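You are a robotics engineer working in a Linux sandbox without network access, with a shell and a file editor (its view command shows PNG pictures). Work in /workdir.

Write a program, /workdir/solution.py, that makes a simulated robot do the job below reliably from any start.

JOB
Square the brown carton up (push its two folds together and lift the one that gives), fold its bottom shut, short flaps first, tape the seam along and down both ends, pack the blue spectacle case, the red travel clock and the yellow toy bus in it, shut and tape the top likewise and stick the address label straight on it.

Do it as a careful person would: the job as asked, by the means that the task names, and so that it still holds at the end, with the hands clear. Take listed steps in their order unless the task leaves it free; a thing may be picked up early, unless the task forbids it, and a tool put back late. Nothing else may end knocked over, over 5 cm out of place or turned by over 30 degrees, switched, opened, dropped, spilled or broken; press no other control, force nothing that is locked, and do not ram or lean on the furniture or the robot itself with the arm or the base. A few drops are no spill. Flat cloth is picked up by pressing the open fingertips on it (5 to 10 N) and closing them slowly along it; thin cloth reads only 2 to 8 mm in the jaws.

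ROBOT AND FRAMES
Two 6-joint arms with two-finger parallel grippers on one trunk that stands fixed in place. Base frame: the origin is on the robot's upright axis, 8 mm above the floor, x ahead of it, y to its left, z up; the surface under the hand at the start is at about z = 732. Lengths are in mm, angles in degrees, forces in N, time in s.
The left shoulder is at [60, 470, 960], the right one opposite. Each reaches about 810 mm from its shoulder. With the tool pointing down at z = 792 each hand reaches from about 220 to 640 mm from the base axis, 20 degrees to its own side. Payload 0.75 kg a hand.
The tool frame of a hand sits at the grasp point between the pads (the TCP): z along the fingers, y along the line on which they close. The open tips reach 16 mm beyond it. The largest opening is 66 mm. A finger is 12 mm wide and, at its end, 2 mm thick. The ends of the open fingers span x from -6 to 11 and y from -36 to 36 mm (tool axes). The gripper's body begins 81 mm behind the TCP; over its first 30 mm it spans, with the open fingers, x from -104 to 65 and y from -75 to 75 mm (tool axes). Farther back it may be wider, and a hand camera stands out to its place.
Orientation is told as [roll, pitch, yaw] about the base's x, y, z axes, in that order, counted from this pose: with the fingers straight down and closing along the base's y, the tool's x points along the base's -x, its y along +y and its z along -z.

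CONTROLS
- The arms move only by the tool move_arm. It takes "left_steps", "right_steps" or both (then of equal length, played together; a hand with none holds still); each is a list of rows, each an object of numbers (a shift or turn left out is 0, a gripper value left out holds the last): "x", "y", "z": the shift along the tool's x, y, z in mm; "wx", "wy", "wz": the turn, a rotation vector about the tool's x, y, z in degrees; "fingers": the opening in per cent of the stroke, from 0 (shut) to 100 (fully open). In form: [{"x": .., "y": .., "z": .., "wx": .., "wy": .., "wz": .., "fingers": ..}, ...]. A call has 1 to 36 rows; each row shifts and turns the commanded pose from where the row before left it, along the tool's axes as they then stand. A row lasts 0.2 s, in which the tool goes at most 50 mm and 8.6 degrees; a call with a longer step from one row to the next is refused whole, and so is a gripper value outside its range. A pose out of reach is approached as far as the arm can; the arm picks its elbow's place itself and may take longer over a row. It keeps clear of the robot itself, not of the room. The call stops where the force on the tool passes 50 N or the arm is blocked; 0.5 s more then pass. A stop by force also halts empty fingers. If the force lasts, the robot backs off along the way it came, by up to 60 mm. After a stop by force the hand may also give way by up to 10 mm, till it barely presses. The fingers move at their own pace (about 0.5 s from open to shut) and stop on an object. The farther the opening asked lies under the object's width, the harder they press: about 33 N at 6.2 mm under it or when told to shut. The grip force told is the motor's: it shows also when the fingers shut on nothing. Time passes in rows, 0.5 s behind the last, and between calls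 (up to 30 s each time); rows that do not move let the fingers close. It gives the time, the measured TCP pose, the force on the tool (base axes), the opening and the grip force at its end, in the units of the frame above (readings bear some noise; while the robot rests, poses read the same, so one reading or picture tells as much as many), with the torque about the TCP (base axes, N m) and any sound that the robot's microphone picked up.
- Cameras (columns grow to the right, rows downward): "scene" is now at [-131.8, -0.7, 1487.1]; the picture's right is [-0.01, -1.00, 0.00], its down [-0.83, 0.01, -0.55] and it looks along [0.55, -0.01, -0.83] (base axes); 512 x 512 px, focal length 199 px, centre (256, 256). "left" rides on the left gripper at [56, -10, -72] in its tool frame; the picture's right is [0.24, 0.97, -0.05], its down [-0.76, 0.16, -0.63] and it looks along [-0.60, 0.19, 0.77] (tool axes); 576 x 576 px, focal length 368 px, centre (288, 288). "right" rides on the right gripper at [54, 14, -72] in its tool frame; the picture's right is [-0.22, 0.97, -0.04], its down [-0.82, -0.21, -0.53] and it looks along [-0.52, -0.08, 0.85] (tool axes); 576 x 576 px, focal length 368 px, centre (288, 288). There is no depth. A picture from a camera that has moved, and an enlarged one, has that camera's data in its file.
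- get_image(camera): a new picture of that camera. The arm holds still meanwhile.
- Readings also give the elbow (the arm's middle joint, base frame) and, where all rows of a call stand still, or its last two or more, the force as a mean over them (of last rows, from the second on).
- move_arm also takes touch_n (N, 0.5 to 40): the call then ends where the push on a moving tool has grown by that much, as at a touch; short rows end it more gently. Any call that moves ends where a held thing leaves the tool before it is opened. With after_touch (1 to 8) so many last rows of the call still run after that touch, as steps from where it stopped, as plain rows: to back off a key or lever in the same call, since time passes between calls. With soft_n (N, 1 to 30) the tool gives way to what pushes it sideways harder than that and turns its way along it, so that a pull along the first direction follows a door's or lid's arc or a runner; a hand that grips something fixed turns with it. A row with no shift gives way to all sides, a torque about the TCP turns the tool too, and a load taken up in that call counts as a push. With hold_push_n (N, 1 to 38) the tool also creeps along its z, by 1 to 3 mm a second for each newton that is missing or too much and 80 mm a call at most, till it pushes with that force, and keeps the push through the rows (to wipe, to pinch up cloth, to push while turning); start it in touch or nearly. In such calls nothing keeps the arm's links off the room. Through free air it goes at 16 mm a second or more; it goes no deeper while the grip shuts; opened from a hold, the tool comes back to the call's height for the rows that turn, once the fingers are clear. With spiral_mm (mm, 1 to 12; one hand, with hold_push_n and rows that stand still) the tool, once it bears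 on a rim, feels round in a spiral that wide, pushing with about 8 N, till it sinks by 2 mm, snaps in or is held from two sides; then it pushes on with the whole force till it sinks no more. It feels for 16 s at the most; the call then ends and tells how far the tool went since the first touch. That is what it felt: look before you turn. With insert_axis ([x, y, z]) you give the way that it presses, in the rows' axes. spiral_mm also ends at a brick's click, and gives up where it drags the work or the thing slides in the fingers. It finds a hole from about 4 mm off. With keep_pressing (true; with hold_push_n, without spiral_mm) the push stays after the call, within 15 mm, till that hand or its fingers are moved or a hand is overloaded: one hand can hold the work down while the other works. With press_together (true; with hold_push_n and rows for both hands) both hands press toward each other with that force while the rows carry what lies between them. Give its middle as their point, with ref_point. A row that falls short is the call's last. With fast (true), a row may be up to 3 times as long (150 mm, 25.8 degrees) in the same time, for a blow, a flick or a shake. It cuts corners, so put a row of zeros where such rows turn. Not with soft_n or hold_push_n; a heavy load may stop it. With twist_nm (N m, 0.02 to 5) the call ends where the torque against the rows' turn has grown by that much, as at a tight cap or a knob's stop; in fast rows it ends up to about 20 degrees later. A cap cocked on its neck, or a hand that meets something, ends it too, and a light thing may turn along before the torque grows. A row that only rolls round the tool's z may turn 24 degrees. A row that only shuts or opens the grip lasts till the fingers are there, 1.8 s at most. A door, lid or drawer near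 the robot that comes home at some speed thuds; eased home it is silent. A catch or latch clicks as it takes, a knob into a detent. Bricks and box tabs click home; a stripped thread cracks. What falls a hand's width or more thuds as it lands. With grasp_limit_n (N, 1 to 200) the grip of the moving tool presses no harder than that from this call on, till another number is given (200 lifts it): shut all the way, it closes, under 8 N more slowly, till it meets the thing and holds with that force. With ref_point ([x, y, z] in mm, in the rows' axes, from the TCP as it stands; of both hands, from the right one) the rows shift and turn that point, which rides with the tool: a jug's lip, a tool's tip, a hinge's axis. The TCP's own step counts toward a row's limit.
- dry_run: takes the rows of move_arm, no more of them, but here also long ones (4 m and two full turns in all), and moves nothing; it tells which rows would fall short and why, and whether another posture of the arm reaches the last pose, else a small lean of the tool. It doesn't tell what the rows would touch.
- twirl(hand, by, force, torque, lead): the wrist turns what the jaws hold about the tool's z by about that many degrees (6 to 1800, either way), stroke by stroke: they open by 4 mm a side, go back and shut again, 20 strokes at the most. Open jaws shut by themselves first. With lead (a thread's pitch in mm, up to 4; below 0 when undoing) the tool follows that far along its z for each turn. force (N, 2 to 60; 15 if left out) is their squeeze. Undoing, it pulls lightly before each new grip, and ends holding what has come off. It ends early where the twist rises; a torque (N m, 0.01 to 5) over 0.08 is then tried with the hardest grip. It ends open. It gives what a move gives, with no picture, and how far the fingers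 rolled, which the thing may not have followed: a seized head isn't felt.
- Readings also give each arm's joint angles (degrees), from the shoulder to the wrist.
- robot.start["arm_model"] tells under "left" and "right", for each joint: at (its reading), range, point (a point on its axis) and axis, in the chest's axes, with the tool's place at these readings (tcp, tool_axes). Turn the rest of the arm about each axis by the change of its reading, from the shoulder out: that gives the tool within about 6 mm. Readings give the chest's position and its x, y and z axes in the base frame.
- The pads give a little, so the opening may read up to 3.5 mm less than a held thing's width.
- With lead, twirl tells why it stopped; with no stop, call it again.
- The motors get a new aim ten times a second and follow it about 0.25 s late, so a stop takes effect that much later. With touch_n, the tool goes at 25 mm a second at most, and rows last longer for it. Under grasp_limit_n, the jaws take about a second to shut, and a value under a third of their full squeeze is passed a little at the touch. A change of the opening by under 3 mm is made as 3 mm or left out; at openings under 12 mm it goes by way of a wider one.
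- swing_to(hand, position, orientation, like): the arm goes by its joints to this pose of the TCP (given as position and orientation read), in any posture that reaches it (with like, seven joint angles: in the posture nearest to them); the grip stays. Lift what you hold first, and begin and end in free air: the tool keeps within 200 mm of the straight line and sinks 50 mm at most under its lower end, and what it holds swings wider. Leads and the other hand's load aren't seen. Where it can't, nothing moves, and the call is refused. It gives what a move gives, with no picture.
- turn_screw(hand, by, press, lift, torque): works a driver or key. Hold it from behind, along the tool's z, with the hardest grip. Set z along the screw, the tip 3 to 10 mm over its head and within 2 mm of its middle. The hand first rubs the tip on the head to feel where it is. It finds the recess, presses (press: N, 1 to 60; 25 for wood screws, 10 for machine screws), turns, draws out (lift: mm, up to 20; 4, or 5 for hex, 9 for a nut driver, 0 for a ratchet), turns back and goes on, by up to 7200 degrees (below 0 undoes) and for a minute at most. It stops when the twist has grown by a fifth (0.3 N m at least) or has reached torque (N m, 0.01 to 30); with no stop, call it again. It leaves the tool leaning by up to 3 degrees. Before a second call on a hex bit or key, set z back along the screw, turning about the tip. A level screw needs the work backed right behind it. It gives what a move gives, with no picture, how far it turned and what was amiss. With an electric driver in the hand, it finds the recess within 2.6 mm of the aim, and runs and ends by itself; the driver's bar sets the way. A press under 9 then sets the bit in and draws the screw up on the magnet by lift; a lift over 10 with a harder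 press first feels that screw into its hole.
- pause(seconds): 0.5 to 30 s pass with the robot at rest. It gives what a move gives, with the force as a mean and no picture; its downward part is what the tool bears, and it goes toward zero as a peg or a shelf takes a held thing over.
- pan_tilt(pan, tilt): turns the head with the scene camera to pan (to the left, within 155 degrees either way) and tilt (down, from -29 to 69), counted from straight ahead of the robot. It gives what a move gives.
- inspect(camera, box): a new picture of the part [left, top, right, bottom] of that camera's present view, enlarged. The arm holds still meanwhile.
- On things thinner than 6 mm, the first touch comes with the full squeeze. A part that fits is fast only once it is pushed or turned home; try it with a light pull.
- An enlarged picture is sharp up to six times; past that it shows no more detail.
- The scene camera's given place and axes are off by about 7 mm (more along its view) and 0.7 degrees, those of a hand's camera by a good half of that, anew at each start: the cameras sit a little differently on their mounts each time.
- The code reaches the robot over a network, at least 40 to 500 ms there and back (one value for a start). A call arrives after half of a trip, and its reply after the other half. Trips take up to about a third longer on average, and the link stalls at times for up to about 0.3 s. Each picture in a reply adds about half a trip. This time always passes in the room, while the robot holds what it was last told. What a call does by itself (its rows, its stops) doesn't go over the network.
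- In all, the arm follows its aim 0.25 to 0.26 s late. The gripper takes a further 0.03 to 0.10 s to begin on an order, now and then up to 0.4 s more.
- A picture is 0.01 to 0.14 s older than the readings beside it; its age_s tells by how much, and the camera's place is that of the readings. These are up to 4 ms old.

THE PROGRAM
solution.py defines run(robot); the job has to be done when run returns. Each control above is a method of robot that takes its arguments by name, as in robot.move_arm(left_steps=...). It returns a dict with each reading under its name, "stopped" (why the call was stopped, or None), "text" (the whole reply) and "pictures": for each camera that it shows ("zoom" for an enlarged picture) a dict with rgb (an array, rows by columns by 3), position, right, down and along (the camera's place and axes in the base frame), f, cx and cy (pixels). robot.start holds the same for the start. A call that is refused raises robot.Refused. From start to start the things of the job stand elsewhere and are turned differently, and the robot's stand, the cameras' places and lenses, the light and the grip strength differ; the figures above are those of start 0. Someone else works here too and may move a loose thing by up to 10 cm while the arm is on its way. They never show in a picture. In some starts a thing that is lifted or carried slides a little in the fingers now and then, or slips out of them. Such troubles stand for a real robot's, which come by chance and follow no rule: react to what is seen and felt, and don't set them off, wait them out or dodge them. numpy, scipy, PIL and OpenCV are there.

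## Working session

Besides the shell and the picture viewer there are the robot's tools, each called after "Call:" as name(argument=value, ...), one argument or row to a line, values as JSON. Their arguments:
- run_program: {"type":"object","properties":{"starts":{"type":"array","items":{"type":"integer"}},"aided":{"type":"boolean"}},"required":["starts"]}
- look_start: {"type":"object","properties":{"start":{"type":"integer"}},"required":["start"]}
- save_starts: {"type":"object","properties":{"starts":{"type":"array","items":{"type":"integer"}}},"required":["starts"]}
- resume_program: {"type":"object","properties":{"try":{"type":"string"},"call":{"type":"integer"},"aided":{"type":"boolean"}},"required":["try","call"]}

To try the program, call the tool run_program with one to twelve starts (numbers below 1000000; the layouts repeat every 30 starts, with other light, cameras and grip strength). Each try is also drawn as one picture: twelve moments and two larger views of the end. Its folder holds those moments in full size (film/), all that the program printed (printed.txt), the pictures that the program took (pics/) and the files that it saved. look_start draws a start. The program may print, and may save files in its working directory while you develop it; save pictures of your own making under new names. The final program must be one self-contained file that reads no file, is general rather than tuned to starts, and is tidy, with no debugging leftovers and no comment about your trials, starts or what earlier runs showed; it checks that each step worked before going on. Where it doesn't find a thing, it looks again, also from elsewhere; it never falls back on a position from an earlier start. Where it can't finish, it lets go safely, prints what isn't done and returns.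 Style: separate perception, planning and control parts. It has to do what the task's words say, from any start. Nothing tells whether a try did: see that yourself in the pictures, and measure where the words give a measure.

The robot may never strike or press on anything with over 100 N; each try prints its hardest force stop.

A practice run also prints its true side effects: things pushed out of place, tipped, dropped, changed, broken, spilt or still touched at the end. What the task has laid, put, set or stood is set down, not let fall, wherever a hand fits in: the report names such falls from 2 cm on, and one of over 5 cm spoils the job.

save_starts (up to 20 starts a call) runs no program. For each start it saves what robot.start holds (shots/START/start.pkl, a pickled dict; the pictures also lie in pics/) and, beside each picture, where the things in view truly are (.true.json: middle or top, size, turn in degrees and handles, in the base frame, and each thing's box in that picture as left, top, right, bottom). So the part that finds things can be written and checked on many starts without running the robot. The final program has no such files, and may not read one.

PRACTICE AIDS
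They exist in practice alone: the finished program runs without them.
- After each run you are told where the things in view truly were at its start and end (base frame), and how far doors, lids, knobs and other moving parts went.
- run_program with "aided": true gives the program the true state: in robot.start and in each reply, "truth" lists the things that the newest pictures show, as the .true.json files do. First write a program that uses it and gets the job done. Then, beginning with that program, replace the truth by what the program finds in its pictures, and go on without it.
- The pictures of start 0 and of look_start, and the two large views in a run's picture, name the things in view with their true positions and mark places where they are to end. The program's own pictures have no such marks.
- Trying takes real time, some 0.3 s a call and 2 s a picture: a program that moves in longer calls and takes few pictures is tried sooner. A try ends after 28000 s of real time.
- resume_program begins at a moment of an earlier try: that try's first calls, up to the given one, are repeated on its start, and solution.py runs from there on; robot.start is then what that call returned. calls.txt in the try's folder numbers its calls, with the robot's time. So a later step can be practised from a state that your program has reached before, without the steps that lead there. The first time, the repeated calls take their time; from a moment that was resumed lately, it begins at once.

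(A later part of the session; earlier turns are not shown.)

```bash
cd /workdir && sed -n '160,180p' src/j_plan_flaps.py; ls runs/144_start216/pics | tail -22 | tr '\n' ' '; cat tmp/tp.py; cat dev/mont.py; cat build.py
```

```text
def pressing(spot, axes, width, push, height=60):
    return [Goal(tip_pose(spot + height * UP, axes), width), Goal(tip_pose(spot, axes), width, push)]


def plan_seam_hold(carton, boxes):
    """The left hand presses both long flaps down, with a finger on either side of the seam."""
    spot, push = carton.rim.at((-45, 0, BOARD)), carton.base.R @ (1, 0, -15)
    return Room('left', boxes).choose(pressing(spot, tool_axes(carton.base.yaw, lean), WIDEST, push, 85)
                                      for lean in (34, 40, 28))


def plan_side_hold(carton, boxes):
    """The left hand steadies the carton from beside the seam, clear of the gun; firmly, or the roller would turn it."""
    spot, push = carton.rim.at((-20, 50, BOARD)), carton.base.R @ (-3, -2, -28)
    return Room('left', boxes, 0).choose(pressing(spot, tool_axes(carton.base.yaw - turn, lean, -90), 0, push, 30)
                                         for turn, lean in around((60, 75), (42, 50)))


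GUN_WEIGHT, CARTON_WEIGHT, ITEM_WEIGHT = 4.7, 1.0, 0.8
255_zoom.json 255_zoom.png 256_zoom.json 256_zoom.png 257_zoom.json 257_zoom.png 258_zoom.json 258_zoom.png 261_scene.json 261_scene.png 262_zoom.json 262_zoom.png 263_zoom.json 263_zoom.png 266_scene.json 266_scene.png 267_zoom.json 267_zoom.png 268_zoom.json 268_zoom.png 271_scene.json 271_scene.png import re,glob,subprocess,sys
for run in sorted(glob.glob('runs/'+sys.argv[1])):
    txt=subprocess.run(['bash','dev/s.sh',run.split('/')[1]],capture_output=True,text=True).stdout.split('\n')
    out=[];state=None;last=None
    for i,l in enumerate(txt):
        m=re.search(r'view .*?\[(-?\d+),(-?\d+),(-?\d+)\] (-?\d+) ',l)
        if m:
            last=tuple(map(int,m.groups()))
            if state and state['done'] and 'see_gun_seat' not in l:
                out.append(f"{state['p'][:2]} {state['p'][3]}->{last[3]} d={last[0]-state['p'][0]},{last[1]-state['p'][1]} sunk {' '.join(state['s'])}"); state=None
        if 'hold_down' in l:
            if not state: state=dict(p=last,s=[],done=False)
            else: state['s'].append('|')
        if l.startswith('sunk') and state: state['s'].append(str(round(float(l.split()[1])))); state['done']=True
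        if 'see_gun_seat' in l and state and state['done']: state['s'].append('v')
    print(run[5:]); [print('   ',o) for o in out]
import sys, os
from PIL import Image, ImageDraw
def mont(files, out, cols=3, size=512):
    ims=[]
    for f in files:
        im=Image.open(f).convert('RGB'); w,h=im.size; s=size/max(w,h)
        im=im.resize((int(w*s),int(h*s)),Image.LANCZOS)
        d=ImageDraw.Draw(im); t=os.path.basename(os.path.dirname(f))[-9:]+'/'+os.path.basename(f)[:-4]
        d.rectangle([0,0,6*len(t)+4,12],fill=(0,0,0)); d.text((2,0),t,fill=(255,255,0)); ims.append(im)
    rows=(len(ims)+cols-1)//cols
    hh=max(i.size[1] for i in ims)
    W=Image.new('RGB',(cols*size,rows*hh))
    for i,im in enumerate(ims): W.paste(im,((i%cols)*size,(i//cols)*hh))
    W.save(out)
if __name__=='__main__':
    mont(sys.argv[3:], '/workdir/tmp/m.png', int(sys.argv[1]), int(sys.argv[2]))
"""build.py final | build.py step,step,... [RUN CHECKPOINT] [extra.py]"""
import sys,glob,zlib,base64,re
a=sys.argv[1:]; extra=''.join(open(x).read() for x in a if x.endswith('.py')); a=[x for x in a if not x.endswith('.py')]
s=''.join(open(f).read() for f in sorted(glob.glob('/workdir/src/[a-y]_*.py')))
if a[0]!='final':
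    st=[]
    for g,cp in zip(a[1::2],a[2::2]):
        for d in sorted(glob.glob(f'/workdir/runs/{g}')):
            st.append(base64.b64encode(zlib.compress(open(f'{d}/cp_{cp}.pkl','rb').read())).decode())
            print(d,re.findall(f'== {cp} done (#\\d+)',open(d+'/log.txt').read()))
    s+=open('/workdir/src/z_dev.py').read()+extra+f'\nSTATE={st!r}\n'
    if ':' in a[0]:
        lo,hi=a[0].split(':'); s+=f'_N=[n for n,_ in Job.STEPS]\nDEV_STEPS=_N[_N.index({lo!r}) if {lo!r} else 0:_N.index({hi!r})+1 if {hi!r} else None]\n'
    else: s+=f'DEV_STEPS={a[0].split(",")!r}\n'
if a[0]=='final': s=re.sub(r'(?m)^ +log\(.*\n','',s)
open('/workdir/solution.py','w').write(s.rstrip()+'\n'); compile(s,'solution.py','exec')
```

```bash
cd /workdir && ls runs/144_start216/pics | grep png | tr '\n' ' '; python3 dev/mont.py 3 500 runs/144_start216/pics/{2[0-3]*}_zoom.png 2>/dev/null; ls runs/144_start216/film
```

```text
000_left.png 000_right.png 000_scene.png 006_scene.png 007_zoom.png 008_zoom.png 009_zoom.png 013_zoom.png 017_zoom.png 021_zoom.png 025_zoom.png 028_zoom.png 071_zoom.png 072_zoom.png 073_zoom.png 074_zoom.png 079_zoom.png 095_zoom.png 099_zoom.png 103_zoom.png 118_zoom.png 122_zoom.png 131_zoom.png 134_zoom.png 143_zoom.png 145_zoom.png 154_zoom.png 157_zoom.png 165_zoom.png 169_zoom.png 187_zoom.png 191_zoom.png 208_zoom.png 209_zoom.png 212_zoom.png 219_zoom.png 222_zoom.png 240_zoom.png 254_zoom.png 255_zoom.png 256_zoom.png 257_zoom.png 258_zoom.png 261_scene.png 262_zoom.png 263_zoom.png 266_scene.png 267_zoom.png 268_zoom.png 271_scene.png 00_0s.png
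01_26s.png
02_52s.png
03_80s.png
04_109s.png
05_147s.png
06_207s.png
07_277s.png
08_351s.png
09_438s.png
10_544s.png
11_586s.png
```

```bash
cd /workdir && python3 dev/mont.py 3 480 runs/144_start216/pics/{187,191,208,209,212,254}_zoom.png
```

```text
(no output)
```

View /workdir/tmp/m.png

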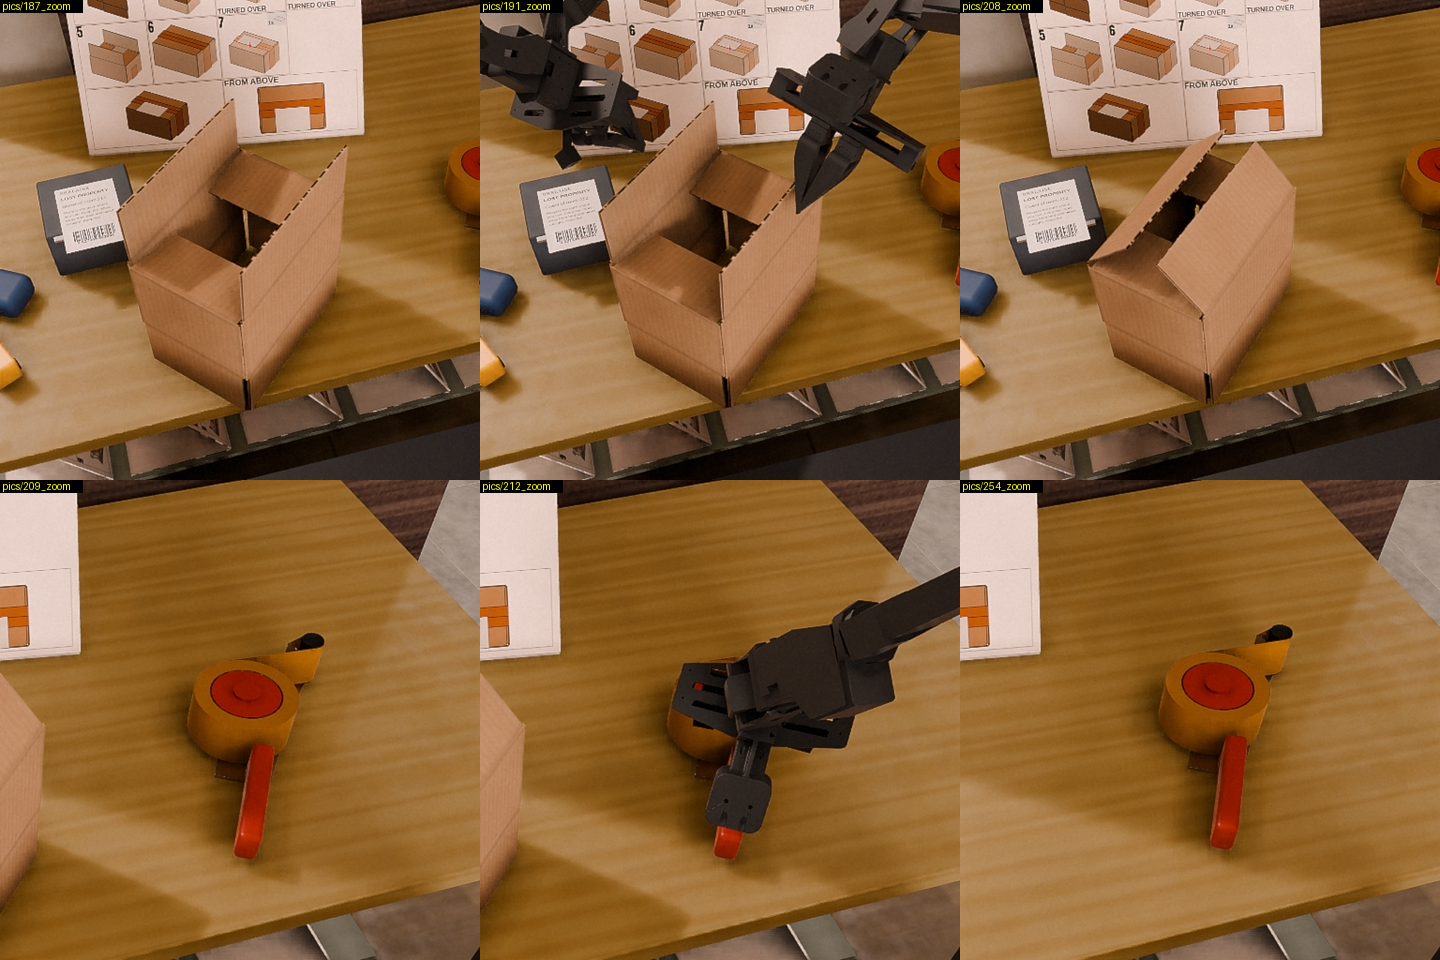

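```bash
cd /workdir && python3 dev/mont.py 3 480 runs/144_start216/pics/{222,240,255}_zoom.png runs/144_start216/film/{10_544s,11_586s}.png runs/144_start216/pics/261_scene.png
```

```text
(no output)
```

View /workdir/tmp/m.png

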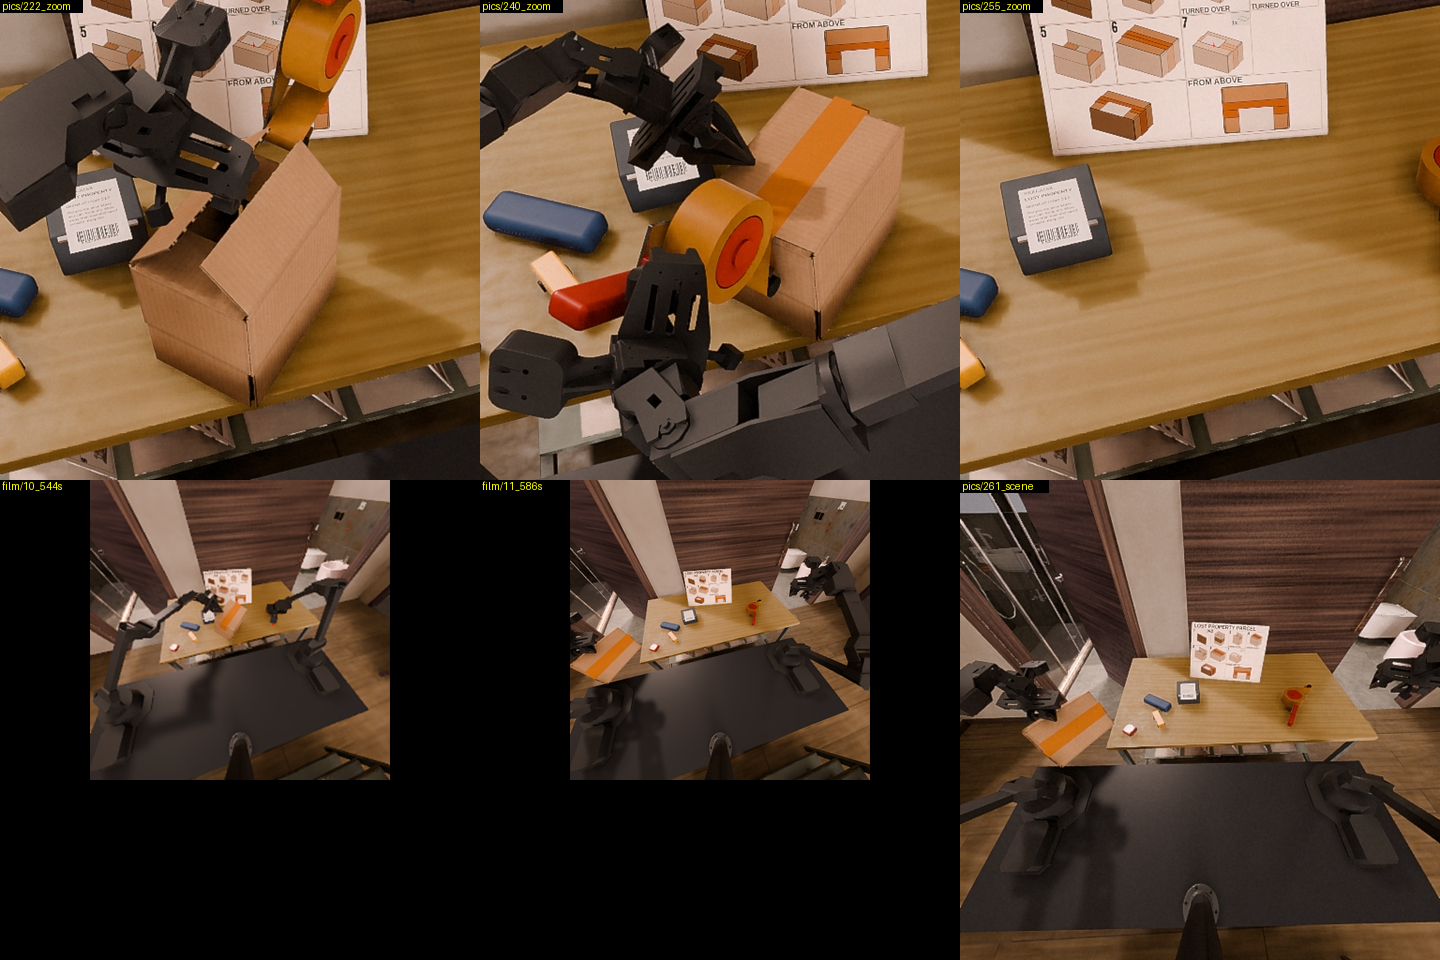

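```bash
cd /workdir && sed -n '/^def tool_axes/,/^class Load/p' src/b_robot.py; cat > tmp/cling.py <<'EOF'

def run(robot):
    rig = Rig(robot); arm = rig.arms['left']
    arm.command = arm.command_for(arm.pose, NO_PUSH, arm.moving)
    def snap(): robot.inspect(camera='scene', box=[165,155,325,315])
    def say(t): print(t, np.round(arm.tip).tolist(), np.round(arm.shortfall).tolist(), np.round(arm.force).tolist(), round(arm.width))
    R0, tip0 = arm.pose.R, arm.tip - 30*UP
    say('start'); print(np.round(R0,2).tolist(), np.round(arm.q).tolist()); snap()
    s = -np.sign(R0[2,1]); w = 30
    rig.move(step=8, left=tip_pose(tip0, R0)); say('down')
    def about(tip, sign, roll, push=NO_PUSH):
        R = R0 @ rot_z(roll)
        return Goal(tip_pose(tip - sign*w/2*R[:,1], R), w, push)
    rig.move(step=8, left=[about(tip0, s, 0)]); say('open'); snap()
    rig.move(step=8, left=[about(tip0+4*sin(r)*UP, s, r) for r in (30,60,90)]); say('rolled'); snap()
    tip1 = tip0 + 4*UP - s*w*(R0 @ rot_z(90))[:,1]
    rig.move(step=8, left=[about(tip1, -s, 125, -3*UP)]); say('rocked'); snap()
    rig.move(step=8, left=arm.aim.shifted(50*UP)); say('up'); snap()
EOF
python3 build.py final && cat tmp/cling.py >> solution.py
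```

```text
def tool_axes(facing, lean, roll=0.0):
    """Tool axes with the fingers leaning from straight down toward a compass direction.

    With no roll the jaws close across that direction and the hand's bracket is on top."""
    return rot_z(facing) @ rot_y(-lean) @ TOOL_DOWN @ rot_z(roll)


def tip_pose(tip, axes):
    """The tool's pose that brings the middle of the fingertips to a point."""
    return Pose(np.asarray(tip, float) - axes @ TIP, axes)


def finger_hull(width, side, length):
    """The corners of one finger's last `length` mm, in tool axes."""
    corners = []
    for back in (0.0, length):
        for x in (-1.7 - 0.39 * back, 8.2 + 0.23 * back):
            for y in (0.1 * back, 1.7 + 0.41 * back):
                corners.append((x, side * (width / 2 + y), TIP[2] - back))
    return np.array(corners)


SHUT_TIP = np.vstack([finger_hull(0, side, 0) for side in (-1, 1)])


def hand_solids(tool, width):
    """The convex pieces of a hand, each as its corners."""
    pieces = [finger_hull(width, side, 62) for side in (1, -1)]
    pieces += [box_corners((-26, side * width / 2, -81), (22, side * (width / 2 + 27), -46)) for side in (1, -1)]
    return [tool.at(piece) for piece in pieces + [box_corners(*block) for block in HAND_BLOCKS]]


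def hand_boxes(tool):
    fingers = ((-22, -55, -81), (20, 55, TIP[2]))
    return [Box(tool, vec(*low), vec(*high)) for low, high in HAND_BLOCKS + [fingers]]


def edge_points(corners, spacing=22):
    """Points along the twelve edges of a solid whose corners are ordered as a box's."""
    points = [corners]
    for a, b in itertools.combinations(range(8), 2):
        if a ^ b in (1, 2, 4):
            points.append(np.linspace(corners[a], corners[b], int(norm(corners[b] - corners[a]) / spacing) + 2)[1:-1])
    return np.vstack(points)


TRUNK_SOLIDS = [edge_points(box.corners(), 30) for box in (ROBOT_PLATE, *ARM_BASES)]


@functools.lru_cache(maxsize=None)
def hand_points(width):
    """Points all over a hand, in tool axes."""
    return np.vstack([edge_points(piece) for piece in hand_solids(upright(0, 0, 0, 0), width)])


def link_box(start, end, radius):
    along = unit(end - start)
    axes = rot_z(heading(along)) @ rot_y(heading((along[2], norm(along[:2]))))
    return Box(Pose(start, axes), vec(-radius, -radius, -radius), vec(radius, radius, norm(end - start) + 0.6 * radius))


class Load(namedtuple('Load', 'boxes weight centre contact')):
```

Call:
resume_program(
  try="144_start216",
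  call=207,
)

```text
start 216: the program ran to its end; ended at 543 s after 10 calls; force stops 0; side effects: wj gun is still touched; picture: runs/145_start216/film.png
truly, at the start (base frame, mm): brown carton middle [453.0, -69.0, 736.0], turned -77.0 degrees; blue spectacle case middle [570.0, 219.0, 751.0], turned 59.0 degrees; brown carton inside top [409.0, -79.0, 807.0], turned -77.0 degrees; red travel clock middle [398.0, 332.0, 747.0], turned -32.0 degrees; yellow toy bus middle [454.0, 198.0, 753.0], turned -152.0 degrees; address label middle [596.0, 51.0, 809.0], turned -87.0 degrees; brown carton back bottom flap middle [399.0, -225.0, 744.0], turned to 0.0 degrees (shut 90.0, open 0.0); brown carton front bottom flap middle [368.0, -88.0, 736.0], turned to 0.0 degrees (shut 90.0, open 0.0); brown carton left bottom flap middle [364.0, -53.0, 742.0], turned to 0.0 degrees (shut 90.0, open 0.0); brown carton back wall middle [483.0, -206.0, 744.0], turned to 178.0 degrees (shut 90.0, open 0.0); brown carton left wall middle [445.0, -35.0, 742.0], turned to 2.0 degrees (shut 90.0, open 0.0); brown carton back top flap middle [568.0, -187.0, 744.0], turned to 0.0 degrees (shut 90.0, open 0.0); brown carton front top flap middle [537.0, -50.0, 736.0], turned to 0.0 degrees (shut 90.0, open 0.0); brown carton left top flap middle [525.0, -17.0, 742.0], turned to 0.0 degrees (shut 90.0, open 0.0); label feeder middle [622.0, 53.0, 771.0], turned -87.0 degrees; red tape gun middle [534.0, -480.0, 763.0], turned -31.0 degrees
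truly, at the end (base frame, mm): brown carton middle [421.0, -157.0, 855.0], turned -65.0 degrees; blue spectacle case middle [570.0, 219.0, 751.0], turned 59.0 degrees; brown carton inside top [487.0, -127.0, 900.0], turned -65.0 degrees; red travel clock middle [398.0, 332.0, 747.0], turned -32.0 degrees; yellow toy bus middle [454.0, 198.0, 753.0], turned -152.0 degrees; address label middle [596.0, 51.0, 809.0], turned -87.0 degrees; red tape gun middle [604.0, -247.0, 1075.0], turned 96.0 degrees; brown carton left bottom flap middle [457.0, -66.0, 902.0], turned to 90.0 degrees (shut 90.0, open 0.0); brown carton front bottom flap middle [454.0, -142.0, 906.0], turned to 90.3 degrees (shut 90.0, open 0.0); brown carton back bottom flap middle [522.0, -118.0, 906.0], turned to 90.3 degrees (shut 90.0, open 0.0); brown carton left wall middle [443.0, -33.0, 855.0], turned to 87.3 degrees (shut 90.0, open 0.0); brown carton right bottom flap middle [519.0, -194.0, 902.0], turned to 90.0 degrees (shut 90.0, open 0.0); brown carton back wall middle [554.0, -103.0, 855.0], turned to 92.7 degrees (shut 90.0, open 0.0); brown carton left top flap middle [443.0, -33.0, 773.0], turned to 0.1 degrees (shut 90.0, open 0.0); brown carton right wall middle [533.0, -227.0, 855.0], turned to 87.3 degrees (shut 90.0, open 0.0); brown carton front top flap middle [422.0, -157.0, 769.0], turned to 1.3 degrees (shut 90.0, open 0.0)
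truly, parts that move: brown carton back bottom flap turns from 90 (shut) to 0 (open) degrees: 0 at the start, -13.3 to 90.4 on the way, 90.3 at the end; brown carton front bottom flap turns from 90 (shut) to 0 (open) degrees: 0 at the start, -3.1 to 90.3 on the way, 90.3 at the end; brown carton left bottom flap turns from 90 (shut) to 0 (open) degrees: 0 at the start, 0 to 159.8 on the way, 90 at the end; brown carton back wall turns from 90 (shut) to 0 (open) degrees: 178 at the start, 45 to 178 on the way, 92.7 at the end; brown carton left wall turns from 90 (shut) to 0 (open) degrees: 2 at the start, 2 to 135 on the way, 87.3 at the end; brown carton back top flap turns from 90 (shut) to 0 (open) degrees: 0 at the start, -1.5 to 5.9 on the way, 1.6 at the end; brown carton front top flap turns from 90 (shut) to 0 (open) degrees: 0 at the start, -1.3 to 3.4 on the way, 1.3 at the end; brown carton left top flap turns from 90 (shut) to 0 (open) degrees: 0 at the start, 0 to 0.1 on the way, 0.1 at the end
start [462.0, -54.0, 958.0] [0.0, 0.0, 0.0] [-2.0, 0.0, -2.0] 0
[[-0.98, 0.09, -0.18], [0.19, 0.6, -0.78], [0.04, -0.79, -0.61]] [39.0, 51.0, 42.0, 51.0, 68.0, 17.0]
down [472.0, -51.0, 944.0] [-9.0, -3.0, -16.0] [3.0, 0.0, 4.0] 0
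open [470.0, -59.0, 955.0] [-9.0, -4.0, -15.0] [-3.0, 3.0, 3.0] 30
rolled [446.0, -54.0, 944.0] [1.0, 3.0, -12.0] [4.0, -3.0, -0.0] 30
rocked [443.0, -54.0, 940.0] [1.0, -2.0, -1.0] [2.0, -2.0, -0.0] 30
up [443.0, -56.0, 999.0] [1.0, -0.0, -9.0] [-0.0, -0.0, -1.0] 30
```

```bash
cd /workdir; ls runs/145_start216/pics | tail -12 | tr '\n' ' '; python3 dev/mont.py 3 440 $(ls runs/145_start216/pics/*zoom.png | tail -5)
```

```text
247_zoom.json 247_zoom.png 250_zoom.json 250_zoom.png 252_zoom.json 252_zoom.png 254_zoom.json 254_zoom.png 256_zoom.json 256_zoom.png 
```

View /workdir/tmp/m.png

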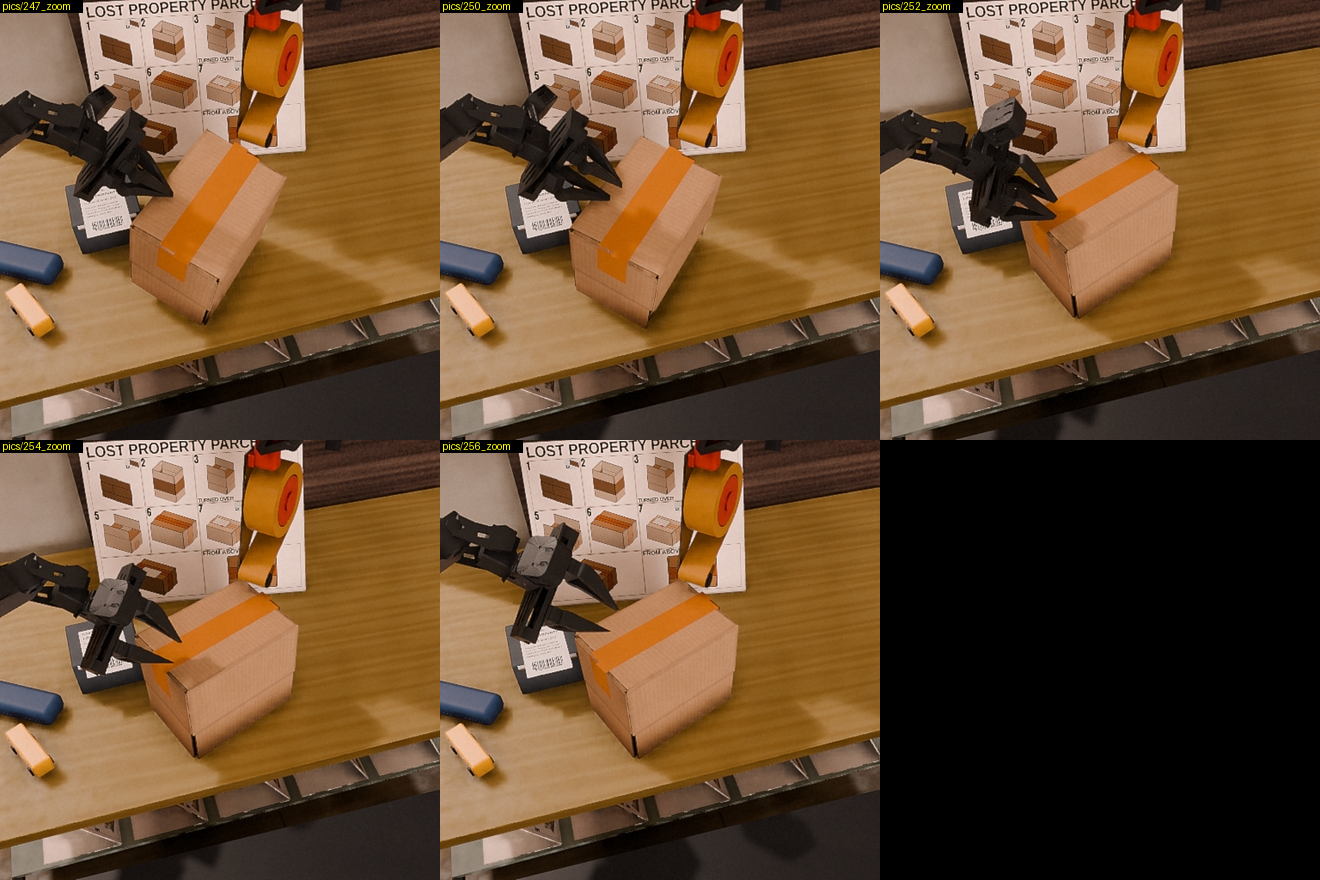

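```bash
cd /workdir && cat > tmp/e.py <<'EOF'
import sys; sys.path.insert(0,'/workdir/dev')
from sub import *
sub('j_','''GUN_WEIGHT, CARTON_WEIGHT, ITEM_WEIGHT =''','''def stepping_off(hold):
    """The way out of that hold. The board may cling to the lower fingertip, so the hand rolls onto the other one."""
    def rolled(roll, width, height):
        axes = hold.R @ rot_z(roll)
        other = -width * axes[:, 1]
        return Goal(tip_pose(hold.at(TIP) + other / 2 + (height + max(-other[2], 0)) * UP, axes), width)

    return [rolled(0, 0, 1), *(rolled(roll, 30, 3) for roll in (0, 30, 60, 90, 125)), rolled(125, 30, 35)]


GUN_WEIGHT, CARTON_WEIGHT, ITEM_WEIGHT =''')
between('r_','    def twist_off','    def press_roller','')
sub('r_','        self.twist_off()\n',"        self.rig.move(step=8, left=stepping_off(self.arms['left'].aim))\n")
EOF
python3 tmp/e.py; grep -n "twist_off" src/*.py dev/*.py
cat > tmp/cling.py <<'EOF'

def run(robot):
    rig = Rig(robot); arm = rig.arms['left']
    arm.command = arm.command_for(arm.pose, NO_PUSH, arm.moving)
    def snap(): robot.inspect(camera='scene', box=[165,155,325,315])
    def say(t): print(t, np.round(arm.tip).tolist(), np.round(arm.shortfall).tolist(), np.round(arm.force).tolist(), round(arm.width))
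    R0, tip0 = arm.pose.R, arm.tip - 32*UP
    R0 = tool_axes(heading(R0[:,2]), 46, -90)
    hold = tip_pose(tip0, R0)
    for k,force in enumerate((28, 38, 38)):
        if k: rig.move(step=10, left=Goal(hold.shifted(30*UP),0))
        rig.move(step=8, rest=3, left=Goal(hold, 0, -force*UP)); say('pressed')
        if k:
            rig.move(step=8, left=[hold, hold.shifted(25*UP)]); snap()
            rig.move(step=8, left=Goal(hold, 0, -10*UP))
        rig.move(step=8, left=stepping_off(hold)); say('off'); snap()
EOF
python3 build.py final && cat tmp/cling.py >> solution.py
```

```text
(no output)
```

Call:
resume_program(
  try="144_start216",
  call=207,
)

```text
start 216: the program ran to its end; ended at 586 s after 17 calls; force stops 0; side effects: wj gun is still touched; picture: runs/146_start216/film.png
truly, at the start (base frame, mm): brown carton middle [453.0, -69.0, 736.0], turned -77.0 degrees; blue spectacle case middle [570.0, 219.0, 751.0], turned 59.0 degrees; brown carton inside top [409.0, -79.0, 807.0], turned -77.0 degrees; red travel clock middle [398.0, 332.0, 747.0], turned -32.0 degrees; yellow toy bus middle [454.0, 198.0, 753.0], turned -152.0 degrees; address label middle [596.0, 51.0, 809.0], turned -87.0 degrees; brown carton back bottom flap middle [399.0, -225.0, 744.0], turned to 0.0 degrees (shut 90.0, open 0.0); brown carton front bottom flap middle [368.0, -88.0, 736.0], turned to 0.0 degrees (shut 90.0, open 0.0); brown carton left bottom flap middle [364.0, -53.0, 742.0], turned to 0.0 degrees (shut 90.0, open 0.0); brown carton back wall middle [483.0, -206.0, 744.0], turned to 178.0 degrees (shut 90.0, open 0.0); brown carton left wall middle [445.0, -35.0, 742.0], turned to 2.0 degrees (shut 90.0, open 0.0);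 brown carton back top flap middle [568.0, -187.0, 744.0], turned to 0.0 degrees (shut 90.0, open 0.0); brown carton front top flap middle [537.0, -50.0, 736.0], turned to 0.0 degrees (shut 90.0, open 0.0); brown carton left top flap middle [525.0, -17.0, 742.0], turned to 0.0 degrees (shut 90.0, open 0.0); label feeder middle [622.0, 53.0, 771.0], turned -87.0 degrees; red tape gun middle [534.0, -480.0, 763.0], turned -31.0 degrees
truly, at the end (base frame, mm): brown carton middle [417.0, -152.0, 855.0], turned -41.0 degrees; blue spectacle case middle [570.0, 219.0, 751.0], turned 59.0 degrees; brown carton inside top [464.0, -98.0, 900.0], turned -41.0 degrees; red travel clock middle [398.0, 332.0, 747.0], turned -32.0 degrees; yellow toy bus middle [454.0, 198.0, 753.0], turned -152.0 degrees; address label middle [596.0, 51.0, 809.0], turned -87.0 degrees; red tape gun middle [605.0, -247.0, 1075.0], turned 73.0 degrees; brown carton left bottom flap middle [411.0, -55.0, 902.0], turned to 90.1 degrees (shut 90.0, open 0.0); brown carton back bottom flap middle [492.0, -75.0, 906.0], turned to 90.4 degrees (shut 90.0, open 0.0); brown carton front bottom flap middle [440.0, -125.0, 906.0], turned to 90.2 degrees (shut 90.0, open 0.0); brown carton left wall middle [385.0, -30.0, 855.0], turned to 87.3 degrees (shut 90.0, open 0.0); brown carton back wall middle [515.0, -48.0, 855.0], turned to 92.7 degrees (shut 90.0, open 0.0); brown carton right bottom flap middle [521.0, -145.0, 902.0], turned to 90.0 degrees (shut 90.0, open 0.0); brown carton right wall middle [547.0, -170.0, 855.0], turned to 87.3 degrees (shut 90.0, open 0.0); brown carton left top flap middle [385.0, -30.0, 773.0], turned to 0.1 degrees (shut 90.0, open 0.0); brown carton front top flap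 middle [419.0, -150.0, 769.0], turned to 4.1 degrees (shut 90.0, open 0.0)
truly, parts that move: brown carton back bottom flap turns from 90 (shut) to 0 (open) degrees: 0 at the start, 0 to 90.4 on the way, 90.4 at the end; brown carton front bottom flap turns from 90 (shut) to 0 (open) degrees: 0 at the start, 0 to 90.3 on the way, 90.2 at the end; brown carton left bottom flap turns from 90 (shut) to 0 (open) degrees: 0 at the start, 0 to 90.1 on the way, 90.1 at the end; brown carton back wall turns from 90 (shut) to 0 (open) degrees: 178 at the start, 92.7 to 178 on the way, 92.7 at the end; brown carton left wall turns from 90 (shut) to 0 (open) degrees: 2 at the start, 2 to 87.3 on the way, 87.3 at the end; brown carton back top flap turns from 90 (shut) to 0 (open) degrees: 0 at the start, 0 to 0 on the way, 0 at the end; brown carton front top flap turns from 90 (shut) to 0 (open) degrees: 0 at the start, 0 to 6.9 on the way, 4.1 at the end; brown carton left top flap turns from 90 (shut) to 0 (open) degrees: 0 at the start, 0 to 0.1 on the way, 0.1 at the end
pressed [475.0, -38.0, 919.0] [-12.0, -15.0, 7.0] [-0.0, 4.0, 19.0] 0
off [452.0, -45.0, 978.0] [-1.0, -1.0, -11.0] [0.0, 0.0, -3.0] 30
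pressed [460.0, -45.0, 919.0] [2.0, -9.0, 7.0] [2.0, 0.0, 35.0] 0
off [451.0, -45.0, 976.0] [1.0, -0.0, -9.0] [0.0, 0.0, -2.0] 30
pressed [458.0, -46.0, 919.0] [4.0, -8.0, 7.0] [-1.0, 2.0, 36.0] 0
off [450.0, -45.0, 980.0] [1.0, -0.0, -13.0] [-1.0, -0.0, -1.0] 30
```

```bash
cd /workdir; python3 dev/mont.py 3 400 $(ls runs/146_start216/pics/*zoom.png | tail -5)
```

```text
(no output)
```

View /workdir/tmp/m.png

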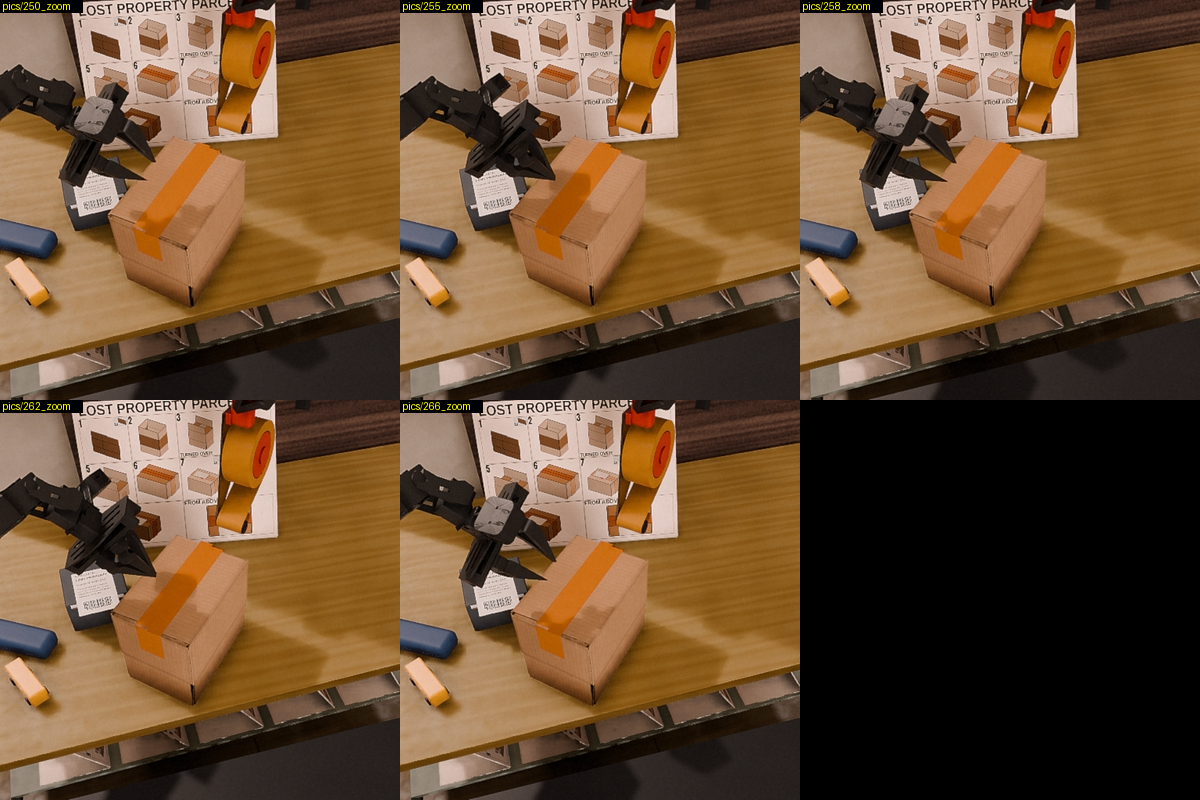

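```bash
cd /workdir && cat dev/cp.py; cat > dev/tc.py <<'EOF'
from cp import *
import glob,re
def measures(picture,carton,xs,zs):
    pixels = picture.project(carton.rim.at(grid(xs, zs, (-42, -12, 0, 12, 42))[:, (0, 2, 1)]))
    c=Colours(picture, carton.middle)
    out=[]
    for m in (c.warmth,c.warmth-c.yellowness):
        a = sample(m, pixels).reshape(-1, 5)
        out.append(a[:, 1:4].max(1) - a[:, ::4].max(1))
    return out+[np.maximum(*out)]
rows=[]
for f in sorted(glob.glob('/workdir/runs/1[34]*/p*_hand.pkl')+glob.glob('/workdir/runs/1[34]*/p*_seam_is_taped.pkl')):
    run=f.split('/')[3]; n=int(re.search(r'/p(\d+)_',f).group(1))
    try: job=load_job(run,n-1)
    except Exception as e: continue
    c=job.scene.carton
    if not c or not c.shut: continue
    p=load_pic(f[:-4])
    part=RIGHT_END if 'hand' in f else LEFT_END
    pos=measures(p,c,*part); neg=measures(p,c,part[0],range(-100,-76))
    rows.append((np.median(pos[0]),run,n,f[-8:-4],[(round(100*np.median(m)),round(100*m.min())) for m in pos],[(round(100*np.median(m)),round(100*m.min())) for m in neg]))
rows.sort()
print(len(rows))
for r in rows[:12]: print(*r[1:])
print()
for r in sorted(rows,key=lambda r:-r[5][2][0])[:8]: print(*r[1:])
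print('RG median of pos',np.percentile([r[4][1][0] for r in rows],(0,10,50,90)))
EOF
```

```text
import sys; sys.path.insert(0,'/workdir/dev')
import lib
from lib import *
class _U(pickle.Unpickler):
    def persistent_load(s,k): return None if k=='robot' else getattr(lib,k)
def load_job(run,name):
    n,d=_U(open(glob.glob(f'/workdir/runs/{run}/cp_{name}.pkl')[0],'rb')).load(); j=Job.__new__(Job); j.__dict__.update(d); j.scene.__dict__.setdefault("gun_droops",False); return j
```

```bash
cd /workdir/dev && cat lib.py | head -40
```

```text
"""exec the src modules into the importing namespace"""
import glob, sys, pickle, json, os
_src=''.join(open(f).read() for f in sorted(glob.glob('/workdir/src/[a-y]_*.py')))
open('/workdir/tmp/_all.py','w').write(_src)
exec(compile(_src,'/workdir/tmp/_all.py','exec'))
from PIL import Image
np.set_printoptions(precision=2,suppress=True,linewidth=200)
def R_from_rpy(rpy): return Rotation.from_euler('xyz', rpy, degrees=True).as_matrix() @ TOOL_DOWN
def six(q7): return np.array(q7, float)[[0, 1, 3, 4, 5, 6]]
def f1(v): return np.round(np.asarray(v, float), 1).tolist()
def montage(ims,cols,path='/workdir/tmp/m.png'):
    h=max(i.shape[0] for i in ims); w=max(i.shape[1] for i in ims); rows=-(-len(ims)//cols)
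    m=np.zeros((rows*h,cols*w,3),np.uint8)
    for k,i in enumerate(ims):
        if i.ndim==2: i=np.dstack([i]*3)
        m[k//cols*h:k//cols*h+i.shape[0],k%cols*w:k%cols*w+i.shape[1]]=i
    Image.fromarray(m).save(path)
def load_pic(path,errors=None):
    d=pickle.load(open(path[:-4]+'.pkl','rb')); p=Picture(np.array(Image.open(path[:-4]+'.png')),Pose(*d['cam']),d['f'],d['c'])
    if errors is not None: p=p.corrected(errors)
    p.hidden=np.zeros(p.rgb.shape[:2],bool) if d['hidden'] is None else np.unpackbits(d['hidden']).reshape(p.rgb.shape[:2])>0; p.d=d
    return p
def f0(v): return np.round(np.asarray(v, float)).astype(int).tolist()
def crop(p,c,half,n=400,im=None):
    u=p.project(c); h=half*p.scale(vec(*c)); M=np.array([[n/2/h,0,n/2-u[0]*n/2/h],[0,n/2/h,n/2-u[1]*n/2/h]]); return cv2.warpAffine(p.rgb if im is None else im,M,(n,n),flags=cv2.INTER_CUBIC)
def layout(s):
    from maps import tr
    T=tr(s%30)
    for f in glob.glob(f'/workdir/runs/047_start{s%30}/p00[6-9]*.pkl'): T.update(pickle.load(open(f,'rb'))['truth'])
    return T
def errors47(s): return np.array(eval([l for l in open(f'/workdir/runs/047_start{s}/log.txt') if l.startswith('[')][-1]))
def draw(im,p,lines,col=(0,255,0),k=1):
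    for a,b in zip(p.project(lines.points-lines.along*.3),p.project(lines.points+lines.along*.3)): cv2.line(im,tuple(np.round(((a+.5)*k-.5)*8).astype(int)),tuple(np.round(((b+.5)*k-.5)*8).astype(int)),col,1,cv2.LINE_AA,3)
```

```bash
cd /workdir/dev && sed -i 's/load_pic(f\[:-4\])/load_pic(f)/' tc.py && OMP_NUM_THREADS=1 timeout 400 python3 tc.py
```

```text
107
140_start189 337 aped [(31, 29), (12, 12), (31, 29)] [(-7, -19), (-2, -6), (-2, -6)]
140_start189 567 aped [(34, 28), (11, 6), (34, 28)] [(84, 56), (16, 15), (84, 56)]
136_start172 251 aped [(36, 35), (14, 13), (36, 35)] [(-6, -7), (-2, -2), (-2, -2)]
136_start157 468 hand [(37, 27), (14, 11), (37, 27)] [(37, 29), (15, 14), (37, 29)]
140_start194 209 aped [(41, 39), (14, 13), (41, 39)] [(-4, -5), (-1, -2), (-1, -2)]
140_start199 520 hand [(44, 29), (18, 17), (44, 29)] [(12, -15), (16, 12), (18, 15)]
136_start154 520 hand [(48, 32), (17, 14), (48, 32)] [(30, 18), (19, 7), (30, 18)]
132_start92 461 hand [(50, 32), (13, 11), (50, 32)] [(27, 1), (12, 1), (27, 2)]
140_start194 440 aped [(50, 47), (12, 8), (50, 47)] [(97, 94), (12, 11), (97, 94)]
136_start157 243 hand [(50, 40), (17, 15), (50, 40)] [(-4, -12), (-1, -3), (-1, -3)]
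132_start103 238 aped [(51, 47), (16, 15), (51, 47)] [(-2, -4), (-1, -1), (-1, -1)]
136_start172 556 aped [(51, 47), (16, 8), (51, 47)] [(107, 91), (14, 13), (107, 91)]

140_start191 617 aped [(167, 160), (21, 21), (167, 160)] [(139, 85), (20, 17), (139, 85)]
136_start176 527 aped [(137, 87), (14, 13), (137, 87)] [(130, 22), (9, 3), (130, 22)]
140_start209 582 aped [(144, 138), (18, 15), (144, 138)] [(123, 4), (15, 2), (123, 4)]
140_start189 570 hand [(162, 153), (20, 17), (162, 153)] [(122, 115), (20, 16), (122, 115)]
140_start201 541 aped [(151, 140), (13, 10), (151, 140)] [(121, 66), (14, 12), (121, 66)]
136_start173 523 aped [(89, 83), (15, 12), (89, 83)] [(116, 56), (13, 7), (116, 56)]
132_start100 450 aped [(178, 155), (15, 13), (178, 155)] [(116, 102), (12, 8), (116, 102)]
140_start205 485 hand [(130, 125), (20, 18), (130, 125)] [(111, 102), (18, 18), (111, 102)]
RG median of pos [11. 13. 18. 21.]
```

```bash
cd /workdir && sed -n '/^class Choice/,/^class Room/p' src/h_plan.py; grep -n "def resting_slacks" -A8 src/*.py; grep -n "GUN_ON_ROLL\b\|GUN_ON_ROLLER\|plan_toppling\|toppled" src/*.py dev/*.py | cut -c1-110
```

```text
class Choice(namedtuple('Choice', 'option slack')):
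    """An option with its slack: 1 or more is ample, at 0 or less it will not do and the choice is false."""

    def __bool__(self):
        return bool(self.slack > 0)

    @property
    def needed(self):
        """The option, where the job cannot go on without one."""
        if not self:
            raise Cramped('there is no room for the hands')
        return self.option


def best_of(options, slack):
    """The first option with ample slack. The more fair ones have been seen, the less will do."""
    best, fair = Choice(None, 0.0), 0
    for option in options:
        choice = Choice(option, slack(option))
        best = max(best, choice, key=lambda each: each.slack)
        if best.slack * (1 + fair / 4) >= 1:
            break
        fair += bool(choice)
    return best


def least(slacks):
    """Make one slack of those that a generator yields, ending at the first that will not do."""
    def slack(option):
        lowest = 1.0
        for value in slacks(option):
            lowest = min(lowest, float(value))
            if lowest <= 0:
                break
        return lowest
    return slack


class Room:
src/i_plan_steps.py:276:def resting_slacks(scene, thing, gap):
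src/i_plan_steps.py-277-    """What has to hold for a thing to lie on the table, apart from the rest and in view."""
src/i_plan_steps.py-278-    blocks, points = Blocks(scene.boxes(but=[thing.key]) + [scene.carton.box]), thing.outline()
src/i_plan_steps.py-279-    yield scene.edge_distance(points).min() / 30 - 0.5
src/i_plan_steps.py-280-    yield blocks.gaps(points).min() / gap - 0.6
src/i_plan_steps.py-281-    yield blocks.hide(EYE, points).mean() < 0.2
src/i_plan_steps.py-282-
src/i_plan_steps.py-283-
src/i_plan_steps.py-284-def plan_aside(scene, thing, then=None):
src/e_things.py:82:GUNS = GUN, GUN_ON_FACE, GUN_ON_ROLL, GUN_ON_ROLLER = Gun(0, 0), Gun(3, 177), Gun(22, -90),
src/l_plan_gun.py:65:def toppled(gun, onto):
src/l_plan_gun.py:67:    height = 42 if gun.kind is GUN_ON_ROLLER else 82
src/l_plan_gun.py:72:def plan_toppling(scene, gun, onto=GUN):
src/l_plan_gun.py:74:    fallen = toppled(gun, onto)
src/o_gun.py:49:        elif toppling := plan_toppling(self.scene, gun, GUN_ON_FACE):
src/o_gun.py:73:        if toppling := plan_toppling(scene, gun):
src/o_gun.py:77:            self.move_gun(plan_gun_rest(scene, grasps, kind, lambda moved: plan_toppling(scene
```

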